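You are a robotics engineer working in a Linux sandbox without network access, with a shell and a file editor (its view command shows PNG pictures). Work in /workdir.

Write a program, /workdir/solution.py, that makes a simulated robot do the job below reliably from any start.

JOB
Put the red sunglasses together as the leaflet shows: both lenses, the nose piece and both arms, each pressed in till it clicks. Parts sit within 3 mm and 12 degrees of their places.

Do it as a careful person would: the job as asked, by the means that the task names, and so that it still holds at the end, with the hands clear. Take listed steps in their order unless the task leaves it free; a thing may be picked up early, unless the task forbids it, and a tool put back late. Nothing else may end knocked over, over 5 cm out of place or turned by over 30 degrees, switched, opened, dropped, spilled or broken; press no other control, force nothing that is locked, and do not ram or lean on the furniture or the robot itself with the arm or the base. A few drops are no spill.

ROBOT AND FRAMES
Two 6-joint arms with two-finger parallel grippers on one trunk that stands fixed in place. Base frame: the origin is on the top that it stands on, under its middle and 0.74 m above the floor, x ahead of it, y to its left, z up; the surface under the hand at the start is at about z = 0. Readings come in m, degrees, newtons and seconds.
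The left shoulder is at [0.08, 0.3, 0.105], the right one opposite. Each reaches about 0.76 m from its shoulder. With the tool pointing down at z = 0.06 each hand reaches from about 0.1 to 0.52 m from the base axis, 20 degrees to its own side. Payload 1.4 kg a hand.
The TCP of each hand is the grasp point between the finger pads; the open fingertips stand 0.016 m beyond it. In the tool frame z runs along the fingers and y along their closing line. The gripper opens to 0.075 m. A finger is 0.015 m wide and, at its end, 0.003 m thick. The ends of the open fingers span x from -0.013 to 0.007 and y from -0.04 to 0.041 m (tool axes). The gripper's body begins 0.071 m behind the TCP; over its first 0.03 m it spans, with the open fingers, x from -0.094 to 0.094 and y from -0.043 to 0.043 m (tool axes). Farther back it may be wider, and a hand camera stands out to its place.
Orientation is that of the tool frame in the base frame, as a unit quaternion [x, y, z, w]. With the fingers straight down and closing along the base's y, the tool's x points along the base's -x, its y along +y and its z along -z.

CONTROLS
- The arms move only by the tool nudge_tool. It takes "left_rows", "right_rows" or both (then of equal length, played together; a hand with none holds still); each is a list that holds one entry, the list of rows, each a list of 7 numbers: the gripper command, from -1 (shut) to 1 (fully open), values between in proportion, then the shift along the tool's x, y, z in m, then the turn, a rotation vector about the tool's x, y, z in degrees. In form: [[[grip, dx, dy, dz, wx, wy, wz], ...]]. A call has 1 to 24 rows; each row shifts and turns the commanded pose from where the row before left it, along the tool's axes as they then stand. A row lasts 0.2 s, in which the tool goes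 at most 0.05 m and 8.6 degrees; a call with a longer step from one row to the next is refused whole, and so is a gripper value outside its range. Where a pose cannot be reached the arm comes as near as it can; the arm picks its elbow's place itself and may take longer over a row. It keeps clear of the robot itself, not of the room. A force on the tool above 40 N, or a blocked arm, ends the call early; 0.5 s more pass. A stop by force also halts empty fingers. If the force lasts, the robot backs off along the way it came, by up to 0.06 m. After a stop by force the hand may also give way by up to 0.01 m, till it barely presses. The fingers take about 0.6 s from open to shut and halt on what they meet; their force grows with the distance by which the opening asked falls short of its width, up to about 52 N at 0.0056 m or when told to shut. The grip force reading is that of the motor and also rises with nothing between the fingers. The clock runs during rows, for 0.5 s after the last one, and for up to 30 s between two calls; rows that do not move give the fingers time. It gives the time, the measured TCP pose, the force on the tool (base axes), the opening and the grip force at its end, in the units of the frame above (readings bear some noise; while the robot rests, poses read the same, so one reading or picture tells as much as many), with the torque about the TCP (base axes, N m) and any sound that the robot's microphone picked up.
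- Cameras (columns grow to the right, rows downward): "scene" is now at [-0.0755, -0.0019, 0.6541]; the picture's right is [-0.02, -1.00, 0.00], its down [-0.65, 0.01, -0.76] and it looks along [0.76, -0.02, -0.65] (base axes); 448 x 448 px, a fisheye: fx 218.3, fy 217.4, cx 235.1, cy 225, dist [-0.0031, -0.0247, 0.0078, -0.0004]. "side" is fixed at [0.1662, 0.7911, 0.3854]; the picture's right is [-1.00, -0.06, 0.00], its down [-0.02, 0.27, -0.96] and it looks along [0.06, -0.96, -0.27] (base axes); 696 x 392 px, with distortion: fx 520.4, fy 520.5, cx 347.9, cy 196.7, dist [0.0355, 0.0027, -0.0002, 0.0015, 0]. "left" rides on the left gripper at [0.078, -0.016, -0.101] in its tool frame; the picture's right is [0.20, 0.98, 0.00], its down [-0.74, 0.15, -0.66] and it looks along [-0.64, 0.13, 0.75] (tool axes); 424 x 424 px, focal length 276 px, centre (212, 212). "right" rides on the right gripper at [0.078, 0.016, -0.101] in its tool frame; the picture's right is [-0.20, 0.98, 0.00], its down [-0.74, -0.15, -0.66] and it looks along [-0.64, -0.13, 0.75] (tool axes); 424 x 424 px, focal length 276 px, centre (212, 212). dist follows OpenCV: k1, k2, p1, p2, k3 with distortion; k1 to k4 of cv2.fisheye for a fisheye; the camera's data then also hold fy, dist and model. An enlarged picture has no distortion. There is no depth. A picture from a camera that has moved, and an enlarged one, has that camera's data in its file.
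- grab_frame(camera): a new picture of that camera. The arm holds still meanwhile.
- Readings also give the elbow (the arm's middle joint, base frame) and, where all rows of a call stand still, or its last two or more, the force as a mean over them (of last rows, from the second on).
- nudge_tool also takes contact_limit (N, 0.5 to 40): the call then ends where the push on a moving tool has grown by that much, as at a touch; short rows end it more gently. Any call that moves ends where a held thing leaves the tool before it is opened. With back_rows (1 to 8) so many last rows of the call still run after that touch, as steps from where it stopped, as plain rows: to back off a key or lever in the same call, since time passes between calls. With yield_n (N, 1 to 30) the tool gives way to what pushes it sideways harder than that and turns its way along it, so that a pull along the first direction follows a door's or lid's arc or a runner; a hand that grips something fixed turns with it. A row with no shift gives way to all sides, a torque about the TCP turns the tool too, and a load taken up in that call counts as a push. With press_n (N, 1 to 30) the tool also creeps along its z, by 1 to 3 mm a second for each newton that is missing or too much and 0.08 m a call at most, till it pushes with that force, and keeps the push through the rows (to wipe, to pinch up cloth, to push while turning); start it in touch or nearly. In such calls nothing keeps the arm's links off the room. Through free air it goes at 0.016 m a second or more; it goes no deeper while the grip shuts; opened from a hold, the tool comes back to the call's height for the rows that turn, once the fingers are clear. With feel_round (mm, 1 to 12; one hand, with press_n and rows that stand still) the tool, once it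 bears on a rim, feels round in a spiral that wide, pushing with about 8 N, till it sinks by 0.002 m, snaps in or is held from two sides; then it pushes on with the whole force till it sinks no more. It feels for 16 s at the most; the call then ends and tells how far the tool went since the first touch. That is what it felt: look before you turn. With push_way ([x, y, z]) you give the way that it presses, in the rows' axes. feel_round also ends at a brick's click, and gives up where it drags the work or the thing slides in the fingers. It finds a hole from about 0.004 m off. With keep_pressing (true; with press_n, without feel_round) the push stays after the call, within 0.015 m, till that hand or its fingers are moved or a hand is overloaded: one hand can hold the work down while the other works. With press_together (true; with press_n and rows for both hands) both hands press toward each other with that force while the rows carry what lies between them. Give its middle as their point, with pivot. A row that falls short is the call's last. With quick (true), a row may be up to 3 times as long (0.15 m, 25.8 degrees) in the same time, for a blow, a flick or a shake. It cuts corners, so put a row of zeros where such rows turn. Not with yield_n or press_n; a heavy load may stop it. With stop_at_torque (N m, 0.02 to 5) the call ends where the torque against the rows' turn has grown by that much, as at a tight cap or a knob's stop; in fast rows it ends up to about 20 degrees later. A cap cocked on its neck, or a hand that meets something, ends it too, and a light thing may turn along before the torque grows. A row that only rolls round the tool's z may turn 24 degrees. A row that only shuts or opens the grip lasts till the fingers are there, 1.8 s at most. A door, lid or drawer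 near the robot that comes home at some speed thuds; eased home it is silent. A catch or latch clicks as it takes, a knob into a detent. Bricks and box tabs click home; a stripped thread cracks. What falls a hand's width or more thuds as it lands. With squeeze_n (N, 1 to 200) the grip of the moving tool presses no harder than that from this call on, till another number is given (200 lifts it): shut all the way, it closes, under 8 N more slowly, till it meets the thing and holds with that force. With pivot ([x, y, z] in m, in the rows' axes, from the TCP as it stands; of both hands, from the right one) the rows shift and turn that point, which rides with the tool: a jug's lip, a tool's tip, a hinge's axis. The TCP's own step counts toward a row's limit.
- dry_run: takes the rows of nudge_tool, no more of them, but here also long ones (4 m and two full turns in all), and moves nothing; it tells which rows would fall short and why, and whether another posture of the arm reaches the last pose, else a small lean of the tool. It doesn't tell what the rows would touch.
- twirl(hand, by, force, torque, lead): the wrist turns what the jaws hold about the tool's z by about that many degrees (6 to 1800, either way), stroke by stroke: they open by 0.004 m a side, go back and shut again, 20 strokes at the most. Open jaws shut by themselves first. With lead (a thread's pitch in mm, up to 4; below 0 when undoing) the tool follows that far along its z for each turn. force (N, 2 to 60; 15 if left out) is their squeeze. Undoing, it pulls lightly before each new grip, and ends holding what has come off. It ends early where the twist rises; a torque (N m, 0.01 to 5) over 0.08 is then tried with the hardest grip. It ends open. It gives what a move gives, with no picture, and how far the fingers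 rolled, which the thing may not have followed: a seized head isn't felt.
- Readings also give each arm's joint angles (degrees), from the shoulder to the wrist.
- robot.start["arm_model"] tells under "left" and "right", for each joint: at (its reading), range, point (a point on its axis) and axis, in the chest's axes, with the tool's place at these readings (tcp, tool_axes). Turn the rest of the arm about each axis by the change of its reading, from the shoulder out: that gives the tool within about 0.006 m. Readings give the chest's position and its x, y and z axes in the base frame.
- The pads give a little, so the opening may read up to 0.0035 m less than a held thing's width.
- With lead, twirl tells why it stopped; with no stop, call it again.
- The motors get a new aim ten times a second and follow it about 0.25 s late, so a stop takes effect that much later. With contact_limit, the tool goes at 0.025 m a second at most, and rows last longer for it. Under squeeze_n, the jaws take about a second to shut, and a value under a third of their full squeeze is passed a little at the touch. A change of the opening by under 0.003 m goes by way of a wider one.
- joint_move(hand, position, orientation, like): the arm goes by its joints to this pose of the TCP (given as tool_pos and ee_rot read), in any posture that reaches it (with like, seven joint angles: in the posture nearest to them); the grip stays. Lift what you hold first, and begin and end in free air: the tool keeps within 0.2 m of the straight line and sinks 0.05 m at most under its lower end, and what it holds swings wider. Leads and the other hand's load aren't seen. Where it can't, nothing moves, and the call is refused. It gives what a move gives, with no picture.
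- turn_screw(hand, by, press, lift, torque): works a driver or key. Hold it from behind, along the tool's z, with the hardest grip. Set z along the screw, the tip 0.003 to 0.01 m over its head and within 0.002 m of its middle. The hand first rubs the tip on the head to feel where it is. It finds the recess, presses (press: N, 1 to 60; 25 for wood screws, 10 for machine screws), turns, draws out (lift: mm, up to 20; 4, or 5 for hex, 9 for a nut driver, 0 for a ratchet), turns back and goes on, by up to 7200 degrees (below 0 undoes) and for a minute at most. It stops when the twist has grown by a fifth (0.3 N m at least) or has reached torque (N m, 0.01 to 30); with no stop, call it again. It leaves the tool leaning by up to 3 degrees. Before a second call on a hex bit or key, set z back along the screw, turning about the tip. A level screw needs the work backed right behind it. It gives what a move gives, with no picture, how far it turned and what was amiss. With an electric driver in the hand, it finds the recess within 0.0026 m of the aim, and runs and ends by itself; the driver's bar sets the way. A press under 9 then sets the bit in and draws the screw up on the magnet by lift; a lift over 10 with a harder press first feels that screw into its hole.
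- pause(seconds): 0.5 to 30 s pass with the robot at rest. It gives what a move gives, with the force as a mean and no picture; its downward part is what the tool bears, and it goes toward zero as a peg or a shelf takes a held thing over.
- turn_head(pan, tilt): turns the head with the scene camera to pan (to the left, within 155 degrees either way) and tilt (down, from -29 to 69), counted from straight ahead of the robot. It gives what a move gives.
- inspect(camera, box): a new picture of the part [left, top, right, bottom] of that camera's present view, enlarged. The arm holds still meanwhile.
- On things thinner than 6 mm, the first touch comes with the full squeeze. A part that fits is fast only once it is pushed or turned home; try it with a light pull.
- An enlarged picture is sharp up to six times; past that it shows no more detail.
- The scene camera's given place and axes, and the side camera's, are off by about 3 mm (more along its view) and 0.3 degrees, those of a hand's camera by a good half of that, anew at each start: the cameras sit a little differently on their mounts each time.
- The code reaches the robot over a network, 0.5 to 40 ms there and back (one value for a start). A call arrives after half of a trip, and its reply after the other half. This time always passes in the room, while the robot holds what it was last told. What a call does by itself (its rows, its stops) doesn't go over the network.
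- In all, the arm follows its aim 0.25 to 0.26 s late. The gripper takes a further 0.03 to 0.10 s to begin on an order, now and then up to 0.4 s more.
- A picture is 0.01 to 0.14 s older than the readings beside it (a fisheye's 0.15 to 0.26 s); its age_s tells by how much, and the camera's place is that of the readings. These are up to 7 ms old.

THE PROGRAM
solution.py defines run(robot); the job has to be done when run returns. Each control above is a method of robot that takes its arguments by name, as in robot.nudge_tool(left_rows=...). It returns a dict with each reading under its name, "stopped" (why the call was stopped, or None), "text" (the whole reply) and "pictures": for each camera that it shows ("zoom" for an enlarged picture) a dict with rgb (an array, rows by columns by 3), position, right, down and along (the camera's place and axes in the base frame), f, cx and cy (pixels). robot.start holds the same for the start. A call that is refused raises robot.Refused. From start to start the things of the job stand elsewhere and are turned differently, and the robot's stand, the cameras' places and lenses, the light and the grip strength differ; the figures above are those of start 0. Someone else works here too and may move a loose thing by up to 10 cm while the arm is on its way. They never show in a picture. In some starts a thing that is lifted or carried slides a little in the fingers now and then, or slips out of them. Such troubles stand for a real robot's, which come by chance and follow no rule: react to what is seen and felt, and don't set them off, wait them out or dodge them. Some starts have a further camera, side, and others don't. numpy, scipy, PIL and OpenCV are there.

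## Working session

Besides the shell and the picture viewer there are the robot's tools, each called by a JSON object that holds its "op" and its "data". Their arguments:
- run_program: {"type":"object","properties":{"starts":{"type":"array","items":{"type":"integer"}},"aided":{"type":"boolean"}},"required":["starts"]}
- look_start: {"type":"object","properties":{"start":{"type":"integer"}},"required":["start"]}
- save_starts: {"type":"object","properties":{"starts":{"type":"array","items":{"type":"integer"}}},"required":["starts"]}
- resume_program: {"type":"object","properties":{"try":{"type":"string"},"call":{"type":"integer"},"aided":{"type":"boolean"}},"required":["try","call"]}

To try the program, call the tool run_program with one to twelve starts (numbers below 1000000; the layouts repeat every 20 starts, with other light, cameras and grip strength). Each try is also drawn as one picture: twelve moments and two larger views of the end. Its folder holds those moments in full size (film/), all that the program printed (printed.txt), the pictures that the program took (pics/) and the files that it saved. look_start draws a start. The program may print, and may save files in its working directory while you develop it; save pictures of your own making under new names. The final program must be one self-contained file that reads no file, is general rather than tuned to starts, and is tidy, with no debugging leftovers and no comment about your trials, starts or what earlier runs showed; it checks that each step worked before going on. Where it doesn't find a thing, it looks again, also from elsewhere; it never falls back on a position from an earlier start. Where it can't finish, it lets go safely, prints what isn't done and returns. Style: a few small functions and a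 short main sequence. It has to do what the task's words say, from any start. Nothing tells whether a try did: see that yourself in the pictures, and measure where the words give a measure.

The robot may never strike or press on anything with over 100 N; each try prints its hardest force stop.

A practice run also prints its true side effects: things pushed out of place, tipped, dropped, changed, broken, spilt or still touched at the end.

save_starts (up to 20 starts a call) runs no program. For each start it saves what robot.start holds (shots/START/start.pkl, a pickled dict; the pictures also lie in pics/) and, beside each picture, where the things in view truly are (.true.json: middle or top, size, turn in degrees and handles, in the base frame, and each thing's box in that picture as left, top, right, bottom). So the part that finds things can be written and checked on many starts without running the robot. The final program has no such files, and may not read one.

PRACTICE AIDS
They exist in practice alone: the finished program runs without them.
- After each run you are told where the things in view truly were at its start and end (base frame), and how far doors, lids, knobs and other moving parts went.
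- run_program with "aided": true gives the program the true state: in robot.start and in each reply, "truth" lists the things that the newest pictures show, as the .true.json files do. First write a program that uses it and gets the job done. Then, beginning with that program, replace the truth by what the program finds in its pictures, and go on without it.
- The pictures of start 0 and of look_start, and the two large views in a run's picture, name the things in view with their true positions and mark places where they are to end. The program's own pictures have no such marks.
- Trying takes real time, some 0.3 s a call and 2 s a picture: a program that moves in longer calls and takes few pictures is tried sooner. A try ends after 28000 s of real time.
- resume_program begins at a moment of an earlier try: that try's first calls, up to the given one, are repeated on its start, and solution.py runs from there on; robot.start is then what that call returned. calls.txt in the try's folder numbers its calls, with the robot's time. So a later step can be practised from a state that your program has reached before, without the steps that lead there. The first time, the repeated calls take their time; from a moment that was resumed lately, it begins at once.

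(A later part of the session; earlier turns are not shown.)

{"op": "run_program", "data": {"starts": [63,64,65,67,68,69,70,76,83,84,85,87]}}

```text
start 63: the program ran to its end; ended at 163 s after 136 calls; force stops 0; side effects: none; picture: runs/032_start63/film.png
truly, at the start (base frame, m): dark lens middle [0.244, 0.22, 0.024], turned -90.0 degrees; sunglasses arm middle [0.347, 0.212, 0.08], turned -90.0 degrees; dark lens middle [0.244, -0.08, 0.024], turned -90.0 degrees; sunglasses arm middle [0.347, -0.068, 0.08], turned -90.0 degrees; nose piece middle [0.064, 0.056, 0.007], turned -128.0 degrees; green work board middle [0.334, 0.07, 0.019], turned -90.0 degrees; sunglasses frame middle [0.274, 0.07, 0.016], turned -90.0 degrees; leaflet middle [0.635, 0.065, 0.133], turned -89.0 degrees
truly, at the end (base frame, m): dark lens middle [0.274, 0.105, 0.012], turned -90.0 degrees; sunglasses arm middle [0.347, 0.212, 0.08], turned -90.0 degrees; dark lens middle [0.244, -0.08, 0.024], turned -90.0 degrees; sunglasses arm middle [0.347, -0.068, 0.08], turned -90.0 degrees; nose piece middle [0.064, 0.056, 0.007], turned -128.0 degrees; green work board middle [0.334, 0.07, 0.019], turned -90.0 degrees; sunglasses frame middle [0.274, 0.07, 0.016], turned -90.0 degrees; leaflet middle [0.635, 0.065, 0.133], turned -89.0 degrees
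DROPPED left lens [-6.91 22.79 38.51] [-0.1 -0.3  1. ]
calls 136 t 162.6 cpu 22

start 64: the program ran to its end; ended at 266 s after 226 calls; force stops 0; side effects: none; picture: runs/032_start64/film.png
truly, at the start (base frame, m): dark lens middle [0.244, 0.22, 0.024], turned -90.0 degrees; sunglasses arm middle [0.347, 0.212, 0.08], turned -90.0 degrees; dark lens middle [0.244, -0.08, 0.024], turned -90.0 degrees; sunglasses arm middle [0.347, -0.068, 0.08], turned -90.0 degrees; nose piece middle [0.39, -0.159, 0.015], turned -42.0 degrees; green work board middle [0.334, 0.07, 0.019], turned -90.0 degrees; sunglasses frame middle [0.274, 0.07, 0.016], turned -90.0 degrees; leaflet middle [0.631, 0.044, 0.133], turned -88.0 degrees
truly, at the end (base frame, m): dark lens middle [0.274, 0.105, 0.012], turned 88.0 degrees; sunglasses arm middle [0.347, 0.212, 0.08], turned -90.0 degrees; dark lens middle [0.244, -0.08, 0.024], turned -90.0 degrees; sunglasses arm middle [0.347, -0.068, 0.08], turned -90.0 degrees; nose piece middle [0.39, -0.159, 0.015], turned -42.0 degrees; green work board middle [0.334, 0.07, 0.019], turned -90.0 degrees; sunglasses frame middle [0.274, 0.07, 0.016], turned -91.0 degrees; leaflet middle [0.631, 0.044, 0.133], turned -88.0 degrees
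DROPPED left lens [-14.24  24.95  37.62] [ 0.6 -0.1  3.3]
Setback: the lens was not caught.
Setback: the lens was not caught.
calls 226 t 266.0 cpu 37

start 65: the program ran to its end; ended at 181 s after 150 calls; force stops 0; side effects: none; picture: runs/032_start65/film.png
truly, at the start (base frame, m): dark lens middle [0.244, 0.17, 0.024], turned -90.0 degrees; sunglasses arm middle [0.347, 0.162, 0.08], turned -90.0 degrees; dark lens middle [0.244, -0.13, 0.024], turned -90.0 degrees; sunglasses arm middle [0.347, -0.118, 0.08], turned -90.0 degrees; nose piece middle [0.414, 0.052, 0.015], turned 126.0 degrees; leaflet middle [0.627, 0.129, 0.133], turned -92.0 degrees; green work board middle [0.334, 0.02, 0.019], turned -90.0 degrees; sunglasses frame middle [0.274, 0.02, 0.016], turned -90.0 degrees
truly, at the end (base frame, m): dark lens middle [0.274, 0.054, 0.012], turned 89.0 degrees; sunglasses arm middle [0.347, 0.162, 0.08], turned -90.0 degrees; dark lens middle [0.244, -0.13, 0.024], turned -90.0 degrees; sunglasses arm middle [0.347, -0.118, 0.08], turned -90.0 degrees; nose piece middle [0.458, 0.098, 0.015], turned 130.0 degrees; leaflet middle [0.627, 0.129, 0.133], turned -92.0 degrees; green work board middle [0.334, 0.02, 0.019], turned -90.0 degrees; sunglasses frame middle [0.274, 0.02, 0.016], turned -90.0 degrees
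DROPPED left lens [-7.37 26.12 31.45] [-0.3 -0.4  2. ]
calls 150 t 180.9 cpu 21

start 67: the program ran to its end; ended at 253 s after 227 calls; force stops 0; side effects: none; picture: runs/032_start67/film.png
truly, at the start (base frame, m): dark lens middle [0.244, 0.17, 0.024], turned -90.0 degrees; sunglasses arm middle [0.347, 0.162, 0.08], turned -90.0 degrees; dark lens middle [0.244, -0.13, 0.024], turned -90.0 degrees; sunglasses arm middle [0.347, -0.118, 0.08], turned -90.0 degrees; nose piece middle [0.396, -0.176, 0.015], turned -179.0 degrees; green work board middle [0.334, 0.02, 0.019], turned -90.0 degrees; sunglasses frame middle [0.274, 0.02, 0.016], turned -90.0 degrees; leaflet middle [0.617, -0.024, 0.133], turned -89.0 degrees
truly, at the end (base frame, m): dark lens middle [0.274, 0.055, 0.012], turned 90.0 degrees; sunglasses arm middle [0.347, 0.162, 0.08], turned -90.0 degrees; dark lens middle [0.244, -0.13, 0.024], turned -90.0 degrees; sunglasses arm middle [0.347, -0.118, 0.08], turned -90.0 degrees; nose piece middle [0.396, -0.176, 0.015], turned -179.0 degrees; green work board middle [0.334, 0.02, 0.019], turned -90.0 degrees; sunglasses frame middle [0.274, 0.02, 0.016], turned -90.0 degrees; leaflet middle [0.617, -0.024, 0.133], turned -89.0 degrees
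DROPPED left lens [-12.95  33.87  33.49] [-0.5  0.5 -0.8]
Setback: the lens was not caught.
Setback: the lens slipped out.
calls 227 t 253.1 cpu 34

start 68: the program ran to its end; ended at 159 s after 133 calls; force stops 0; side effects: none; picture: runs/032_start68/film.png
truly, at the start (base frame, m): dark lens middle [0.194, 0.12, 0.024], turned -90.0 degrees; sunglasses arm middle [0.297, 0.112, 0.08], turned -90.0 degrees; dark lens middle [0.194, -0.18, 0.024], turned -90.0 degrees; sunglasses arm middle [0.297, -0.168, 0.08], turned -90.0 degrees; nose piece middle [0.14, 0.156, 0.015], turned 101.0 degrees; leaflet middle [0.571, 0.095, 0.133], turned -89.0 degrees; green work board middle [0.284, -0.03, 0.019], turned -90.0 degrees; sunglasses frame middle [0.224, -0.03, 0.016], turned -90.0 degrees
truly, at the end (base frame, m): dark lens middle [0.224, 0.005, 0.012], turned -90.0 degrees; sunglasses arm middle [0.297, 0.112, 0.08], turned -90.0 degrees; dark lens middle [0.194, -0.18, 0.024], turned -90.0 degrees; sunglasses arm middle [0.297, -0.168, 0.08], turned -90.0 degrees; nose piece middle [0.14, 0.156, 0.015], turned 101.0 degrees; leaflet middle [0.571, 0.095, 0.133], turned -89.0 degrees; green work board middle [0.284, -0.03, 0.019], turned -90.0 degrees; sunglasses frame middle [0.224, -0.03, 0.016], turned -90.0 degrees
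DROPPED left lens [-9.65 44.18 34.46] [-0.4 -0.5  0.4]
calls 133 t 158.8 cpu 21

start 69: the program ran to its end; ended at 275 s after 205 calls; force stops 0; side effects: none; picture: runs/032_start69/film.png
truly, at the start (base frame, m): dark lens middle [0.194, 0.17, 0.024], turned -90.0 degrees; sunglasses arm middle [0.297, 0.162, 0.08], turned -90.0 degrees; dark lens middle [0.194, -0.13, 0.024], turned -90.0 degrees; sunglasses arm middle [0.297, -0.118, 0.08], turned -90.0 degrees; nose piece middle [0.346, 0.186, 0.015], turned -154.0 degrees; leaflet middle [0.58, -0.068, 0.133], turned -89.0 degrees; green work board middle [0.284, 0.02, 0.019], turned -90.0 degrees; sunglasses frame middle [0.224, 0.02, 0.016], turned -90.0 degrees
truly, at the end (base frame, m): dark lens middle [0.222, 0.055, 0.012], turned -88.0 degrees; sunglasses arm middle [0.297, 0.162, 0.08], turned -90.0 degrees; dark lens middle [0.194, -0.13, 0.024], turned -90.0 degrees; sunglasses arm middle [0.297, -0.118, 0.08], turned -90.0 degrees; nose piece middle [0.346, 0.186, 0.015], turned -154.0 degrees; leaflet middle [0.58, -0.068, 0.133], turned -89.0 degrees; green work board middle [0.284, 0.02, 0.019], turned -90.0 degrees; sunglasses frame middle [0.223, 0.02, 0.016], turned -89.0 degrees
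DROPPED left lens [-7.75 57.64 35.53] [-0.1 -0.3 -3.5]
Setback: the lens was not caught.
calls 205 t 275.0 cpu 57

start 70: the program ran to its end; ended at 169 s after 140 calls; force stops 0; side effects: none; picture: runs/032_start70/film.png
truly, at the start (base frame, m): dark lens middle [0.244, 0.17, 0.024], turned -90.0 degrees; sunglasses arm middle [0.347, 0.162, 0.08], turned -90.0 degrees; dark lens middle [0.244, -0.13, 0.024], turned -90.0 degrees; sunglasses arm middle [0.347, -0.118, 0.08], turned -90.0 degrees; nose piece middle [0.296, -0.153, 0.015], turned 92.0 degrees; green work board middle [0.334, 0.02, 0.019], turned -90.0 degrees; sunglasses frame middle [0.274, 0.02, 0.016], turned -90.0 degrees; leaflet middle [0.627, 0.05, 0.133], turned -91.0 degrees
truly, at the end (base frame, m): dark lens middle [0.274, 0.055, 0.012], turned -89.0 degrees; sunglasses arm middle [0.347, 0.162, 0.08], turned -90.0 degrees; dark lens middle [0.244, -0.13, 0.024], turned -90.0 degrees; sunglasses arm middle [0.347, -0.118, 0.08], turned -90.0 degrees; nose piece middle [0.296, -0.153, 0.015], turned 92.0 degrees; green work board middle [0.334, 0.02, 0.019], turned -90.0 degrees; sunglasses frame middle [0.274, 0.02, 0.016], turned -90.0 degrees; leaflet middle [0.627, 0.05, 0.133], turned -91.0 degrees
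DROPPED left lens [-9.14 18.2  42.56] [-0.3 -0.2  1.1]
calls 140 t 168.7 cpu 24

start 76: the program ran to its end; ended at 145 s after 129 calls; force stops 0; side effects: none; picture: runs/032_start76/film.png
truly, at the start (base frame, m): dark lens middle [0.194, 0.12, 0.024], turned -90.0 degrees; sunglasses arm middle [0.297, 0.112, 0.08], turned -90.0 degrees; dark lens middle [0.194, -0.18, 0.024], turned -90.0 degrees; sunglasses arm middle [0.297, -0.168, 0.08], turned -90.0 degrees; nose piece middle [0.294, 0.145, 0.015], turned 5.0 degrees; leaflet middle [0.565, 0.075, 0.133], turned -89.0 degrees; green work board middle [0.284, -0.03, 0.019], turned -90.0 degrees; sunglasses frame middle [0.224, -0.03, 0.016], turned -90.0 degrees
truly, at the end (base frame, m): dark lens middle [0.223, 0.005, 0.012], turned -90.0 degrees; sunglasses arm middle [0.297, 0.112, 0.08], turned -90.0 degrees; dark lens middle [0.194, -0.18, 0.024], turned -90.0 degrees; sunglasses arm middle [0.297, -0.168, 0.08], turned -90.0 degrees; nose piece middle [0.294, 0.145, 0.015], turned 5.0 degrees; leaflet middle [0.565, 0.075, 0.133], turned -89.0 degrees; green work board middle [0.284, -0.03, 0.019], turned -90.0 degrees; sunglasses frame middle [0.224, -0.029, 0.016], turned -90.0 degrees
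DROPPED left lens [-1.94  4.25 34.78] [-0.5 -0.4  5.5]
calls 129 t 145.1 cpu 17

start 83: the program ran to its end; ended at 225 s after 183 calls; force stops 0; side effects: none; picture: runs/032_start83/film.png
truly, at the start (base frame, m): dark lens middle [0.244, 0.22, 0.024], turned -90.0 degrees; sunglasses arm middle [0.347, 0.212, 0.08], turned -90.0 degrees; dark lens middle [0.244, -0.08, 0.024], turned -90.0 degrees; sunglasses arm middle [0.347, -0.068, 0.08], turned -90.0 degrees; nose piece middle [0.064, 0.056, 0.007], turned -128.0 degrees; green work board middle [0.334, 0.07, 0.019], turned -90.0 degrees; sunglasses frame middle [0.274, 0.07, 0.016], turned -90.0 degrees; leaflet middle [0.635, 0.065, 0.133], turned -89.0 degrees
truly, at the end (base frame, m): dark lens middle [0.293, 0.11, 0.012], turned -90.0 degrees; sunglasses arm middle [0.347, 0.212, 0.08], turned -90.0 degrees; dark lens middle [0.244, -0.08, 0.024], turned -90.0 degrees; sunglasses arm middle [0.347, -0.068, 0.08], turned -90.0 degrees; nose piece middle [0.064, 0.056, 0.007], turned -128.0 degrees; green work board middle [0.334, 0.07, 0.019], turned -90.0 degrees; sunglasses frame middle [0.293, 0.076, 0.016], turned -90.0 degrees; leaflet middle [0.635, 0.065, 0.133], turned -89.0 degrees
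DROPPED left lens [-8.95  4.49 39.53] [ 0.1 -0.1  3.3]
Setback: the lens was not caught.
Setback: the lens was not caught.
Setback: the lens was not caught.
calls 183 t 225.4 cpu 34

start 84: the program ran to its end; ended at 168 s after 145 calls; force stops 0; side effects: none; picture: runs/032_start84/film.png
truly, at the start (base frame, m): dark lens middle [0.244, 0.22, 0.024], turned -90.0 degrees; sunglasses arm middle [0.347, 0.212, 0.08], turned -90.0 degrees; dark lens middle [0.244, -0.08, 0.024], turned -90.0 degrees; sunglasses arm middle [0.347, -0.068, 0.08], turned -90.0 degrees; nose piece middle [0.39, -0.159, 0.015], turned -42.0 degrees; green work board middle [0.334, 0.07, 0.019], turned -90.0 degrees; sunglasses frame middle [0.274, 0.07, 0.016], turned -90.0 degrees; leaflet middle [0.631, 0.044, 0.133], turned -88.0 degrees
truly, at the end (base frame, m): dark lens middle [0.274, 0.105, 0.012], turned -89.0 degrees; sunglasses arm middle [0.347, 0.212, 0.08], turned -90.0 degrees; dark lens middle [0.244, -0.08, 0.024], turned -90.0 degrees; sunglasses arm middle [0.347, -0.068, 0.08], turned -90.0 degrees; nose piece middle [0.39, -0.159, 0.015], turned -42.0 degrees; green work board middle [0.334, 0.07, 0.019], turned -90.0 degrees; sunglasses frame middle [0.274, 0.07, 0.016], turned -90.0 degrees; leaflet middle [0.631, 0.044, 0.133], turned -88.0 degrees
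DROPPED left lens [-6.44 18.07 31.29] [ 0.2 -0.1  2.3]
calls 145 t 168.1 cpu 20

start 85: the program ran to its end; ended at 498 s after 422 calls; force stops 0; side effects: none; picture: runs/032_start85/film.png
truly, at the start (base frame, m): dark lens middle [0.244, 0.17, 0.024], turned -90.0 degrees; sunglasses arm middle [0.347, 0.162, 0.08], turned -90.0 degrees; dark lens middle [0.244, -0.13, 0.024], turned -90.0 degrees; sunglasses arm middle [0.347, -0.118, 0.08], turned -90.0 degrees; nose piece middle [0.414, 0.052, 0.015], turned 126.0 degrees; leaflet middle [0.627, 0.129, 0.133], turned -92.0 degrees; green work board middle [0.334, 0.02, 0.019], turned -90.0 degrees; sunglasses frame middle [0.274, 0.02, 0.016], turned -90.0 degrees
truly, at the end (base frame, m): dark lens middle [0.37, -0.026, 0.01], turned -172.0 degrees; sunglasses arm middle [0.346, 0.162, 0.08], turned -90.0 degrees; dark lens middle [0.244, -0.13, 0.024], turned -90.0 degrees; sunglasses arm middle [0.346, -0.118, 0.08], turned -90.0 degrees; nose piece middle [0.414, 0.052, 0.015], turned 126.0 degrees; leaflet middle [0.627, 0.129, 0.133], turned -92.0 degrees; green work board middle [0.334, 0.02, 0.019], turned -90.0 degrees; sunglasses frame middle [0.273, 0.021, 0.016], turned -91.0 degrees
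Setback: the lens was not caught.
Setback: the lens was not caught.
Setback: the lens was not caught.
Setback: the lens was not caught.
Setback: the lens was not caught.
Not fitted: left lens, right lens, nose piece, left arm, right arm
calls 422 t 497.6 cpu 85

start 87: the program ran to its end; ended at 165 s after 146 calls; force stops 0; side effects: none; picture: runs/032_start87/film.png
truly, at the start (base frame, m): dark lens middle [0.244, 0.17, 0.024], turned -90.0 degrees; sunglasses arm middle [0.347, 0.162, 0.08], turned -90.0 degrees; dark lens middle [0.244, -0.13, 0.024], turned -90.0 degrees; sunglasses arm middle [0.347, -0.118, 0.08], turned -90.0 degrees; nose piece middle [0.396, -0.176, 0.015], turned -179.0 degrees; green work board middle [0.334, 0.02, 0.019], turned -90.0 degrees; sunglasses frame middle [0.274, 0.02, 0.016], turned -90.0 degrees; leaflet middle [0.617, -0.024, 0.133], turned -89.0 degrees
truly, at the end (base frame, m): dark lens middle [0.274, 0.055, 0.012], turned -90.0 degrees; sunglasses arm middle [0.347, 0.162, 0.08], turned -90.0 degrees; dark lens middle [0.244, -0.13, 0.024], turned -90.0 degrees; sunglasses arm middle [0.347, -0.118, 0.08], turned -90.0 degrees; nose piece middle [0.396, -0.176, 0.015], turned -179.0 degrees; green work board middle [0.334, 0.02, 0.019], turned -90.0 degrees; sunglasses frame middle [0.274, 0.021, 0.016], turned -90.0 degrees; leaflet middle [0.617, -0.024, 0.133], turned -89.0 degrees
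DROPPED left lens [-5.17 42.23 33.45] [-0.1 -0.2 -0.9]
calls 146 t 164.6 cpu 22
```

```bash
cd /workdir && wc -l src/*.py && cat solution.py && ls runs | tail -20
```

```text
   82 src/a_head.py
   74 src/b_shapes.py
  211 src/c_sight.py
   28 src/d_kin.py
  218 src/e_hand.py
   57 src/f_route.py
  138 src/g_things.py
   82 src/h_survey.py
  119 src/i_bench.py
  104 src/j_plan.py
  313 src/k_work.py
 1426 total
import sys; sys.path.insert(0,'/workdir')
from dev import dropping
run=dropping(['left lens'],3,55)
031_start64
031_start65
031_start67
031_start68
031_start69
031_start73
031_start75
031_start76
032_start63
032_start64
032_start65
032_start67
032_start68
032_start69
032_start70
032_start76
032_start83
032_start84
032_start85
032_start87
```

```bash
cd /workdir && cat src/a_head.py src/b_shapes.py src/c_sight.py
```

```text
"""Assemble the sunglasses: both lenses, the nose piece, then both arms.

Poses are 4 x 4 matrices in the base frame, in metres. Parts are located by fitting their outlines to
pictures; a hand's reading is corrected by what its own camera shows.
"""
import itertools
from collections import namedtuple
from contextlib import suppress

import cv2
import numpy as np
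from numpy.linalg import inv, norm
from scipy.ndimage import map_coordinates
from scipy.sparse.csgraph import dijkstra
from scipy.spatial import ConvexHull, KDTree
from scipy.spatial.transform import Rotation

MM = 0.001
UNITS = np.repeat([MM, np.pi / 180], 3)
BOARD_TOP = 8 * MM


class Trouble(Exception):
    """A step did not come out as intended."""


# ---------------------------------------------------------------- poses

def pose(position=(0, 0, 0), rotation=np.eye(3)):
    m = np.eye(4)
    m[:3, :3], m[:3, 3] = rotation, position
    return m


def shift(x=0.0, y=0.0, z=0.0):
    """A translation, given in millimetres."""
    return pose(np.array([x, y, z]) * MM)


def turn(axes, *degrees):
    return pose(rotation=Rotation.from_euler(axes, degrees if degrees[1:] else degrees[0], degrees=True).as_matrix())


def twist(step):
    return pose(step[:3], Rotation.from_rotvec(step[3:]).as_matrix())


def offset(a, b):
    """The shift and rotation vector that lead from pose a to pose b, in the axes of a."""
    m = inv(a) @ b
    return np.r_[m[:3, 3], Rotation.from_matrix(m[:3, :3]).as_rotvec()]


def apart(a, b):
    """Distance in millimetres and angle in degrees between two poses."""
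    step = offset(a, b)
    return norm(step[:3]) / MM, np.degrees(norm(step[3:]))


def between(a, b, mm, degrees):
    """Evenly spaced poses from a (left out) to b."""
    distance, angle = apart(a, b)
    count = int(max(distance / mm, angle / degrees)) + 1
    step = offset(a, b)
    return [a @ twist(step * (i + 1) / count) for i in range(count)]


def place(m, points):
    return points @ m[:3, :3].T + m[:3, 3]


def raised(tool, mm):
    """The tool's pose drawn back upward, as steeply as can be without either finger moving sideways."""
    way = np.cross(tool[:3, 1], np.cross([0, 0, 1], tool[:3, 1]))
    return shift(*mm * way / norm(way)) @ tool


def heading(m):
    return np.degrees(np.arctan2(m[1, 0], m[0, 0]))


DOWN = turn('y', 180)


# ---------------------------------------------------------------- shapes (given in millimetres)

def oval(a, b, power=2, count=24):
    angle = np.arange(count) * 2 * np.pi / count
    c, s = np.cos(angle), np.sin(angle)
    return np.c_[a * c, b * s] / (abs(c) ** power + abs(s) ** power)[:, None] ** (1 / power)


def oblong(x0, x1, y0, y1, radius=0.4):
    angle = np.radians([0, 45, 90])
    corner = np.c_[abs(x1 - x0) / 2 + radius * (np.cos(angle) - 1), abs(y1 - y0) / 2 + radius * (np.sin(angle) - 1)]
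    return np.r_[corner, (corner * [-1, 1])[::-1], -corner, (corner * [1, -1])[::-1]] + [(x0 + x1) / 2, (y0 + y1) / 2]


def solid(sections, at=np.eye(4)):
    """A closed surface through the (outline, height) sections, as a grid of points."""
    grid = np.array([np.c_[outline, np.full(len(outline), z)] for outline, z in sections]) * MM
    caps = np.broadcast_to(grid.mean(1, keepdims=True), grid.shape)
    return place(at, np.r_[caps[:1], grid, caps[-1:]])


def corners(shape):
    return np.concatenate([grid.reshape(-1, 3) for grid in shape])


def moved(shape, m):
    return [place(m, grid) for grid in shape]


def frame_shape():
    """Lying on its front, the brow toward +x; the rims count as filled."""
    rim = [(0.85, 0), (0, 0.85), (0, 5), (0.85, 5.85)]
    socket = [(oblong(-7.5 + d, 7.5 - d, -5.15 + d, 5.15 - d, 1.9), z) for d, z in ((0, 0), (0, 14.5), (0.5, 15))]
    shape = [solid([(oblong(2.65, 13.15, -9, 9), z) for z in (0, 5.85)]),
             solid([(oval(r, r, count=12), z) for r, z in ((2.1, 5), (2.1, 11.5), (1.4, 12.5))], shift(8))]
    for side in (-1, 1):
        shape.append(solid([(oval(24 - d, 30 - d, 3, 48), z) for d, z in rim], shift(y=34.4 * side)))
        shape.append(solid(socket, shift(7.9, 68.3 * side)))
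    return shape


def nose_shape():
    """Standing on its hole, the wings toward -x."""
    head = solid([(oval(r, r), z) for r, z in ((5.35, 0), (6.17, 0.7), (6.17, 13.15), (5.35, 14))])
    wing = [(oblong(-20.1 + d, -d, -1.8 + d, 1.8 - d), z) for d, z in ((0.3, 0.4), (0, 0.8), (0, 12.5), (0.3, 12.9))]
    return [head] + [solid(wing, shift(-1, 4.65 * side) @ turn('z', -6.7 * side)) for side in (-1, 1)]


def finger_shape(width, whole=False):
    """Both fingers in the tool frame, at this opening in millimetres."""
    sections = [(-32.4, 6.5, 0.8, 7.85, -14), (-20.1, 6.2, 0, 5.45, 0), (-8, 7, 0, 2.2, 14.8), (-7, 5.8, 0, 1.9, 16)]
    sections = [(-90, 8, 1, 24, -60), (-65, 8, 1, 22, -45)] * whole + sections
    half = width / 2 + 0.6
    return [solid([(oblong(x0, x1, side * (half + y0), side * (half + y1)), z) for x0, x1, y0, y1, z in sections])
            for side in (-1, 1)]


def lens_shape():
    return [solid([(oval(19.5 - d, 25.5 - d, 3, 48), z) for d, z in ((5, 0), (0, 3.2), (0, 3.6))])]


def temple_shape(foot=0, top=136):
    """An arm standing on its tenon, the tip bent toward -x: the stretch between two heights."""
    sections = np.array([(0, 0, 3.5, 1.4), (0.5, 0, 3.87, 1.8), (10.1, 0, 3.87, 1.8), (10.11, 0, 6.4, 2.5), (10.5, 0, 6.67, 2.83),
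                         (46, 0, 5.16, 2.85), (85, 0, 3.9, 2.85), (107, -3.5, 4, 2.85), (136, -17.7, 3.5, 2.85)])
    heights = np.unique(np.clip(sections[:, 0], foot, top))
    middle, wide, thick = (np.interp(heights, sections[:, 0], column) for column in sections.T[1:])
    return [solid([(oblong(x - a, x + a, -b, b, 0.5), z) for z, x, a, b in zip(heights, middle, wide, thick)])]


def block_shape():
    return [solid([(oblong(-20, 20, -14, 14, 2.5), z) for z in (0, 30)])]


# ---------------------------------------------------------------- fitting shapes to pictures

def warmth(rgb):
    return (rgb[..., 0] - rgb[..., 1]) / (rgb[..., 0] + rgb[..., 1] + 10)


def redness(rgb):
    return np.clip(warmth(rgb), -0.15, 0.4) / 0.35


def woodiness(rgb):
    return np.clip(warmth(rgb), -0.15, 0.1) / 0.2


def brownness(rgb):
    return -np.minimum(abs(warmth(rgb) - 0.06), 0.2) / 0.13


def blueness(rgb):
    return np.clip((rgb[..., 2] + 3) / (rgb[..., :2].max(-1) + 3) - 0.75, -0.05, 0.3) / 0.2


def shade(rgb):
    return np.log(np.percentile(rgb[..., 1], 70) / (rgb[..., 1] + 1))


def greyness(rgb):
    """Bluer than the board and the table, or colourless and in shade."""
    colourless = np.clip((0.11 - abs(warmth(rgb))) / 0.06, 0, 1)
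    return np.minimum(blueness(rgb) + colourless * np.clip(2 * shade(rgb) - 1.1, 0, 1), 1.3)


def red_or_black(rgb):
    return np.maximum(redness(rgb), np.clip(2 * shade(rgb) - 1.7, -1, 1.1))


def darkness(rgb):
    return -rgb[..., 1] / 60


def is_green(rgb, by):
    return rgb[..., 1] > by * rgb[..., ::2].max(-1)


def colour_gain(picture, fallback):
    """Channel gains that undo the colour cast, judged by the green board if enough of it shows."""
    rgb = picture['rgb'][::3, ::3].astype(np.float32)
    board = rgb[is_green(rgb, 1.08)]
    return fallback if board.size < 0.15 * rgb.size else [0.75, 1, 0.73] / np.median(board / board[:, 1:2], axis=0)


def camera_pose(picture):
    axes = Rotation.from_matrix(np.c_[picture['right'], picture['down'], picture['along']])
    return pose(picture['position'], axes.as_matrix())


class View:
    """A picture and the pose that it was taken from."""

    def __init__(self, picture, camera=None, gain=1):
        self.picture, self.gain = picture, gain
        self.rgb = cv2.GaussianBlur((picture['rgb'] * gain).astype(np.float32), (0, 0), 0.8)
        self.camera = camera_pose(picture) if camera is None else camera
        self.f, self.centre = picture['f'], np.array([picture['cx'], picture['cy']]) - 0.5
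        self.size = np.array(self.rgb.shape[1::-1])
        self.hidden = np.zeros(self.rgb.shape[:2], bool)

    def crop(self, point, radius):
        """The part of the view within so many millimetres of a point."""
        half = radius * self.scale(pose(point))
        (u0, v0), (u1, v1) = np.clip(self.pixels(point) + [[-half], [half]], [[0, 0], [8, 8]], self.size - [[8], [0]]).astype(int)
        picture = dict(self.picture, rgb=self.picture['rgb'][v0:v1, u0:u1], cx=self.picture['cx'] - u0, cy=self.picture['cy'] - v0)
        part = View(picture, self.camera, self.gain)
        part.hidden = self.hidden[v0:v1, u0:u1]
        return part

    def pixels(self, points):
        local = (points - self.camera[:3, 3]) @ self.camera[:3, :3]
        flat = local[..., :2] / np.maximum(local[..., 2:], MM)
        if self.picture.get('model') == 'fisheye':
            radius = norm(flat, axis=-1, keepdims=True) + 1e-9
            angle = np.arctan(radius)
            flat = flat / radius * angle * np.polyval([*self.picture['dist'][::-1], 1], angle ** 2)
        return flat * self.f + self.centre

    def on_level(self, pixels, z):
        """The points at height z that an undistorted picture shows at these pixels."""
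        rays = np.insert((pixels - self.centre) / self.f, 2, 1, axis=-1) @ self.camera[:3, :3].T
        return self.camera[:3, 3] + rays * (z - self.camera[2, 3]) / rays[..., 2:]

    def depth(self, points):
        return (points - self.camera[:3, 3]) @ self.camera[:3, 2]

    def scale(self, m):
        """Pixels per millimetre at this pose."""
        return self.f * MM / max(self.depth(m[:3, 3]), 20 * MM)

    def draw(self, shape, m):
        """The shape's mask, and the pairs of model points where its surface turns out of sight."""
        mask, folds = np.zeros(self.hidden.shape, np.uint8), []
        for grid in shape:
            here = self.pixels(place(m, grid))
            beside = np.roll(here, -1, 1)
            a, b = beside[1:] - here[:-1], here[1:] - beside[:-1]
            front = a[..., 0] * b[..., 1] < a[..., 1] * b[..., 0]
            quads = np.stack([here[:-1], beside[:-1], beside[1:], here[1:]], 2)[front]
            for quad in np.round(np.clip(quads, -1e4, 1e4) * 16).astype(np.int32):
                cv2.fillConvexPoly(mask, quad, 1, shift=4)
            for axis, ends in enumerate((np.roll(grid, -1, 1)[:-1], grid[1:])):
                fold = front != np.roll(front, 1, axis)
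                folds.append(np.stack([grid[:-1][fold], ends[fold]], 1))
        return mask, np.concatenate(folds)

    def hide(self, shape, m, margin=0.7):
        """Ignore what this shape covers, with a margin in millimetres."""
        if self.depth(place(m, corners(shape))).min() > 10 * MM:
            size = 2 * int(margin * self.scale(m) + 1.5) + 1
            self.hidden |= cv2.dilate(self.draw(shape, m)[0], np.ones((size, size))) > 0

    def hide_hull(self, points):
        mask, points = np.zeros(self.hidden.shape, np.uint8), points[self.depth(points) > 10 * MM]
        if len(points) > 2:
            self.hidden |= cv2.fillConvexPoly(mask, cv2.convexHull(np.clip(self.pixels(points), -1e4, 1e4).astype(np.int32)), 1) > 0

    def outline(self, shape, m, spacing=2.5):
        """Model points on the visible outline, and its outward normals in the picture."""
        mask, folds = self.draw(shape, m)
        along = np.diff(self.pixels(place(m, folds)), axis=1)[:, 0]
        length = np.minimum(norm(along, axis=1), 2000)
        total = np.cumsum(length)
        marks = np.arange(spacing / 2, length.sum(), spacing)
        k = np.searchsorted(total, marks)
        points = folds[k, 1] + (folds[k, 0] - folds[k, 1]) * ((total[k] - marks) / length[k])[:, None]
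        normals = along[k, ::-1] * [1, -1] / norm(along[k], axis=1, keepdims=True)
        at = self.pixels(place(m, points))
        ahead, behind = (sample(mask, at + d * normals, 0) for d in (1.8, -1.8))
        normals[ahead > 0] *= -1
        keep = (ahead != behind) & (at > 3).all(1) & (at < self.size - 4).all(1) & ~sample(self.hidden, at, 0)
        return points[keep], normals[keep]


def sample(image, pixels, order=1):
    return map_coordinates(image, [pixels[..., 1], pixels[..., 0]], order=order, mode='nearest')


def find_edges(view, colour, at, normals, reach):
    """How far along each normal the colour ends, in pixels, and whether it clearly does."""
    steps = np.arange(-reach - 2, reach + 2.01, 0.5)
    profile = sample(colour, at[:, None] + steps[:, None] * normals[:, None])
    fall, steps = profile[:, :-6] - profile[:, 6:], steps[3:-3]
    peaks = (fall[:, 1:-1] >= fall[:, :-2]) & (fall[:, 1:-1] > fall[:, 2:])
    k = np.argmax(peaks * np.minimum(fall[:, 1:-1], 0.8) * np.exp(-(steps[1:-1] / reach) ** 2), 1)
    rows = np.arange(len(at))
    a, b, c = (fall[rows, k + i] for i in range(3))
    distance = steps[k + 1] + np.clip(0.25 * (a - c) / np.minimum(a - 2 * b + c, -1e-6), -0.5, 0.5)
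    return distance, peaks[rows, k] & (b > 0.2) & ~sample(view.hidden, at + distance[:, None] * normals, 0)


def fit(shape, tint, guess, views, doubt, reaches=(3, 2, 1.2, 0.7, 0.4, 0.4), start=None, axes=None):
    """Refine a pose by the outline. Returns it, and the share of the outline that the pictures bear out.

    doubt: how far the guess may be off (mm, degrees) along and about the axes, by default the base's through its middle."""
    axes = pose(place(guess, corners(shape).mean(0))) if axes is None else axes
    inner, colours = inv(axes) @ guess, [tint(view.rgb) for view in views]
    shape, m = moved(shape, inner), axes if start is None else start @ inv(inner)
    stiffness = 1 / (doubt * UNITS) ** 2
    for reach in reaches:
        matches = []
        for view, colour in zip(views, colours):
            points, normals = view.outline(shape, m)
            at, pixels = view.pixels(place(m, points)), max(2.5, reach * view.scale(m))
            distance, found = find_edges(view, colour, at, normals, pixels)
            matches.append((view, points, normals, at + distance[:, None] * normals, found, pixels))
        for _ in range(3):
            lhs, rhs, agree = np.diag(stiffness), -stiffness * offset(axes, m), []
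            for view, points, normals, edges, found, pixels in matches:
                gaps = [((view.pixels(place(m @ twist(step), points)) - edges) * normals).sum(1)
                        for step in np.eye(7, 6, -1) * 1e-5]
                slope = (np.array(gaps[1:]) - gaps[0]) / 1e-5
                weight = found / (1 + (gaps[0] / (pixels / 4)) ** 2) / pixels ** 2
                lhs, rhs = lhs + slope * weight @ slope.T, rhs - slope * weight @ gaps[0]
                agree.append(found & (abs(gaps[0]) < 0.5 * pixels))
            m = m @ twist(np.linalg.solve(lhs, rhs))
    agree = np.concatenate(agree)
    return m @ inner, agree.sum() / max(len(agree), 40)


def slide(shape, tint, guesses, views, reach, axes=None):
    """Move each guess to where its outline best meets the colour's edges. Returns the poses, the most convincing first.

    They move by up to reach millimetres along two axes, by default across the view."""
    middle, count = place(guesses[0], corners(shape).mean(0)), 2j * int(reach * views[0].scale(guesses[0]) + 1) + 1j
    grid = np.moveaxis(np.mgrid[-1:1:count, -1:1:count], 0, -1)
    steps = reach * MM * grid @ (views[0].camera[:3, :2] if axes is None else axes).T
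    votes, voters = np.zeros((len(guesses), *grid.shape[:2])), np.full(len(guesses), 10)
    for view in views:
        shifts, blur = view.pixels(middle + steps) - view.pixels(middle), max(1.0, 0.6 * view.scale(guesses[0]))
        span = int(abs(shifts).max()) + 1
        slopes = np.stack(np.gradient(cv2.GaussianBlur(tint(view.rgb), (0, 0), blur))[::-1], -1) * ~view.hidden[..., None] * blur
        slopes = np.pad(slopes / np.hypot(norm(slopes, axis=-1, keepdims=True), 0.15), ((span,), (span,), (0,)))
        for i, guess in enumerate(guesses):
            points, normals = view.outline(shape, guess, 4)
            tally = np.zeros((2 * span + 1, 2 * span + 1))
            for (u, v), normal in zip(np.round(view.pixels(place(guess, points))).astype(int), normals.astype(np.float32)):
                tally -= slopes[v:v + 2 * span + 1, u:u + 2 * span + 1] @ normal
            votes[i] += sample(tally, shifts + span)
            voters[i] += len(points)
    votes = (votes / voters[:, None, None] - 0.02 * (grid ** 2).sum(-1)).reshape(len(guesses), -1)
    return [pose(steps.reshape(-1, 3)[votes[i].argmax()]) @ guesses[i] for i in np.argsort(-votes.max(1))]
```

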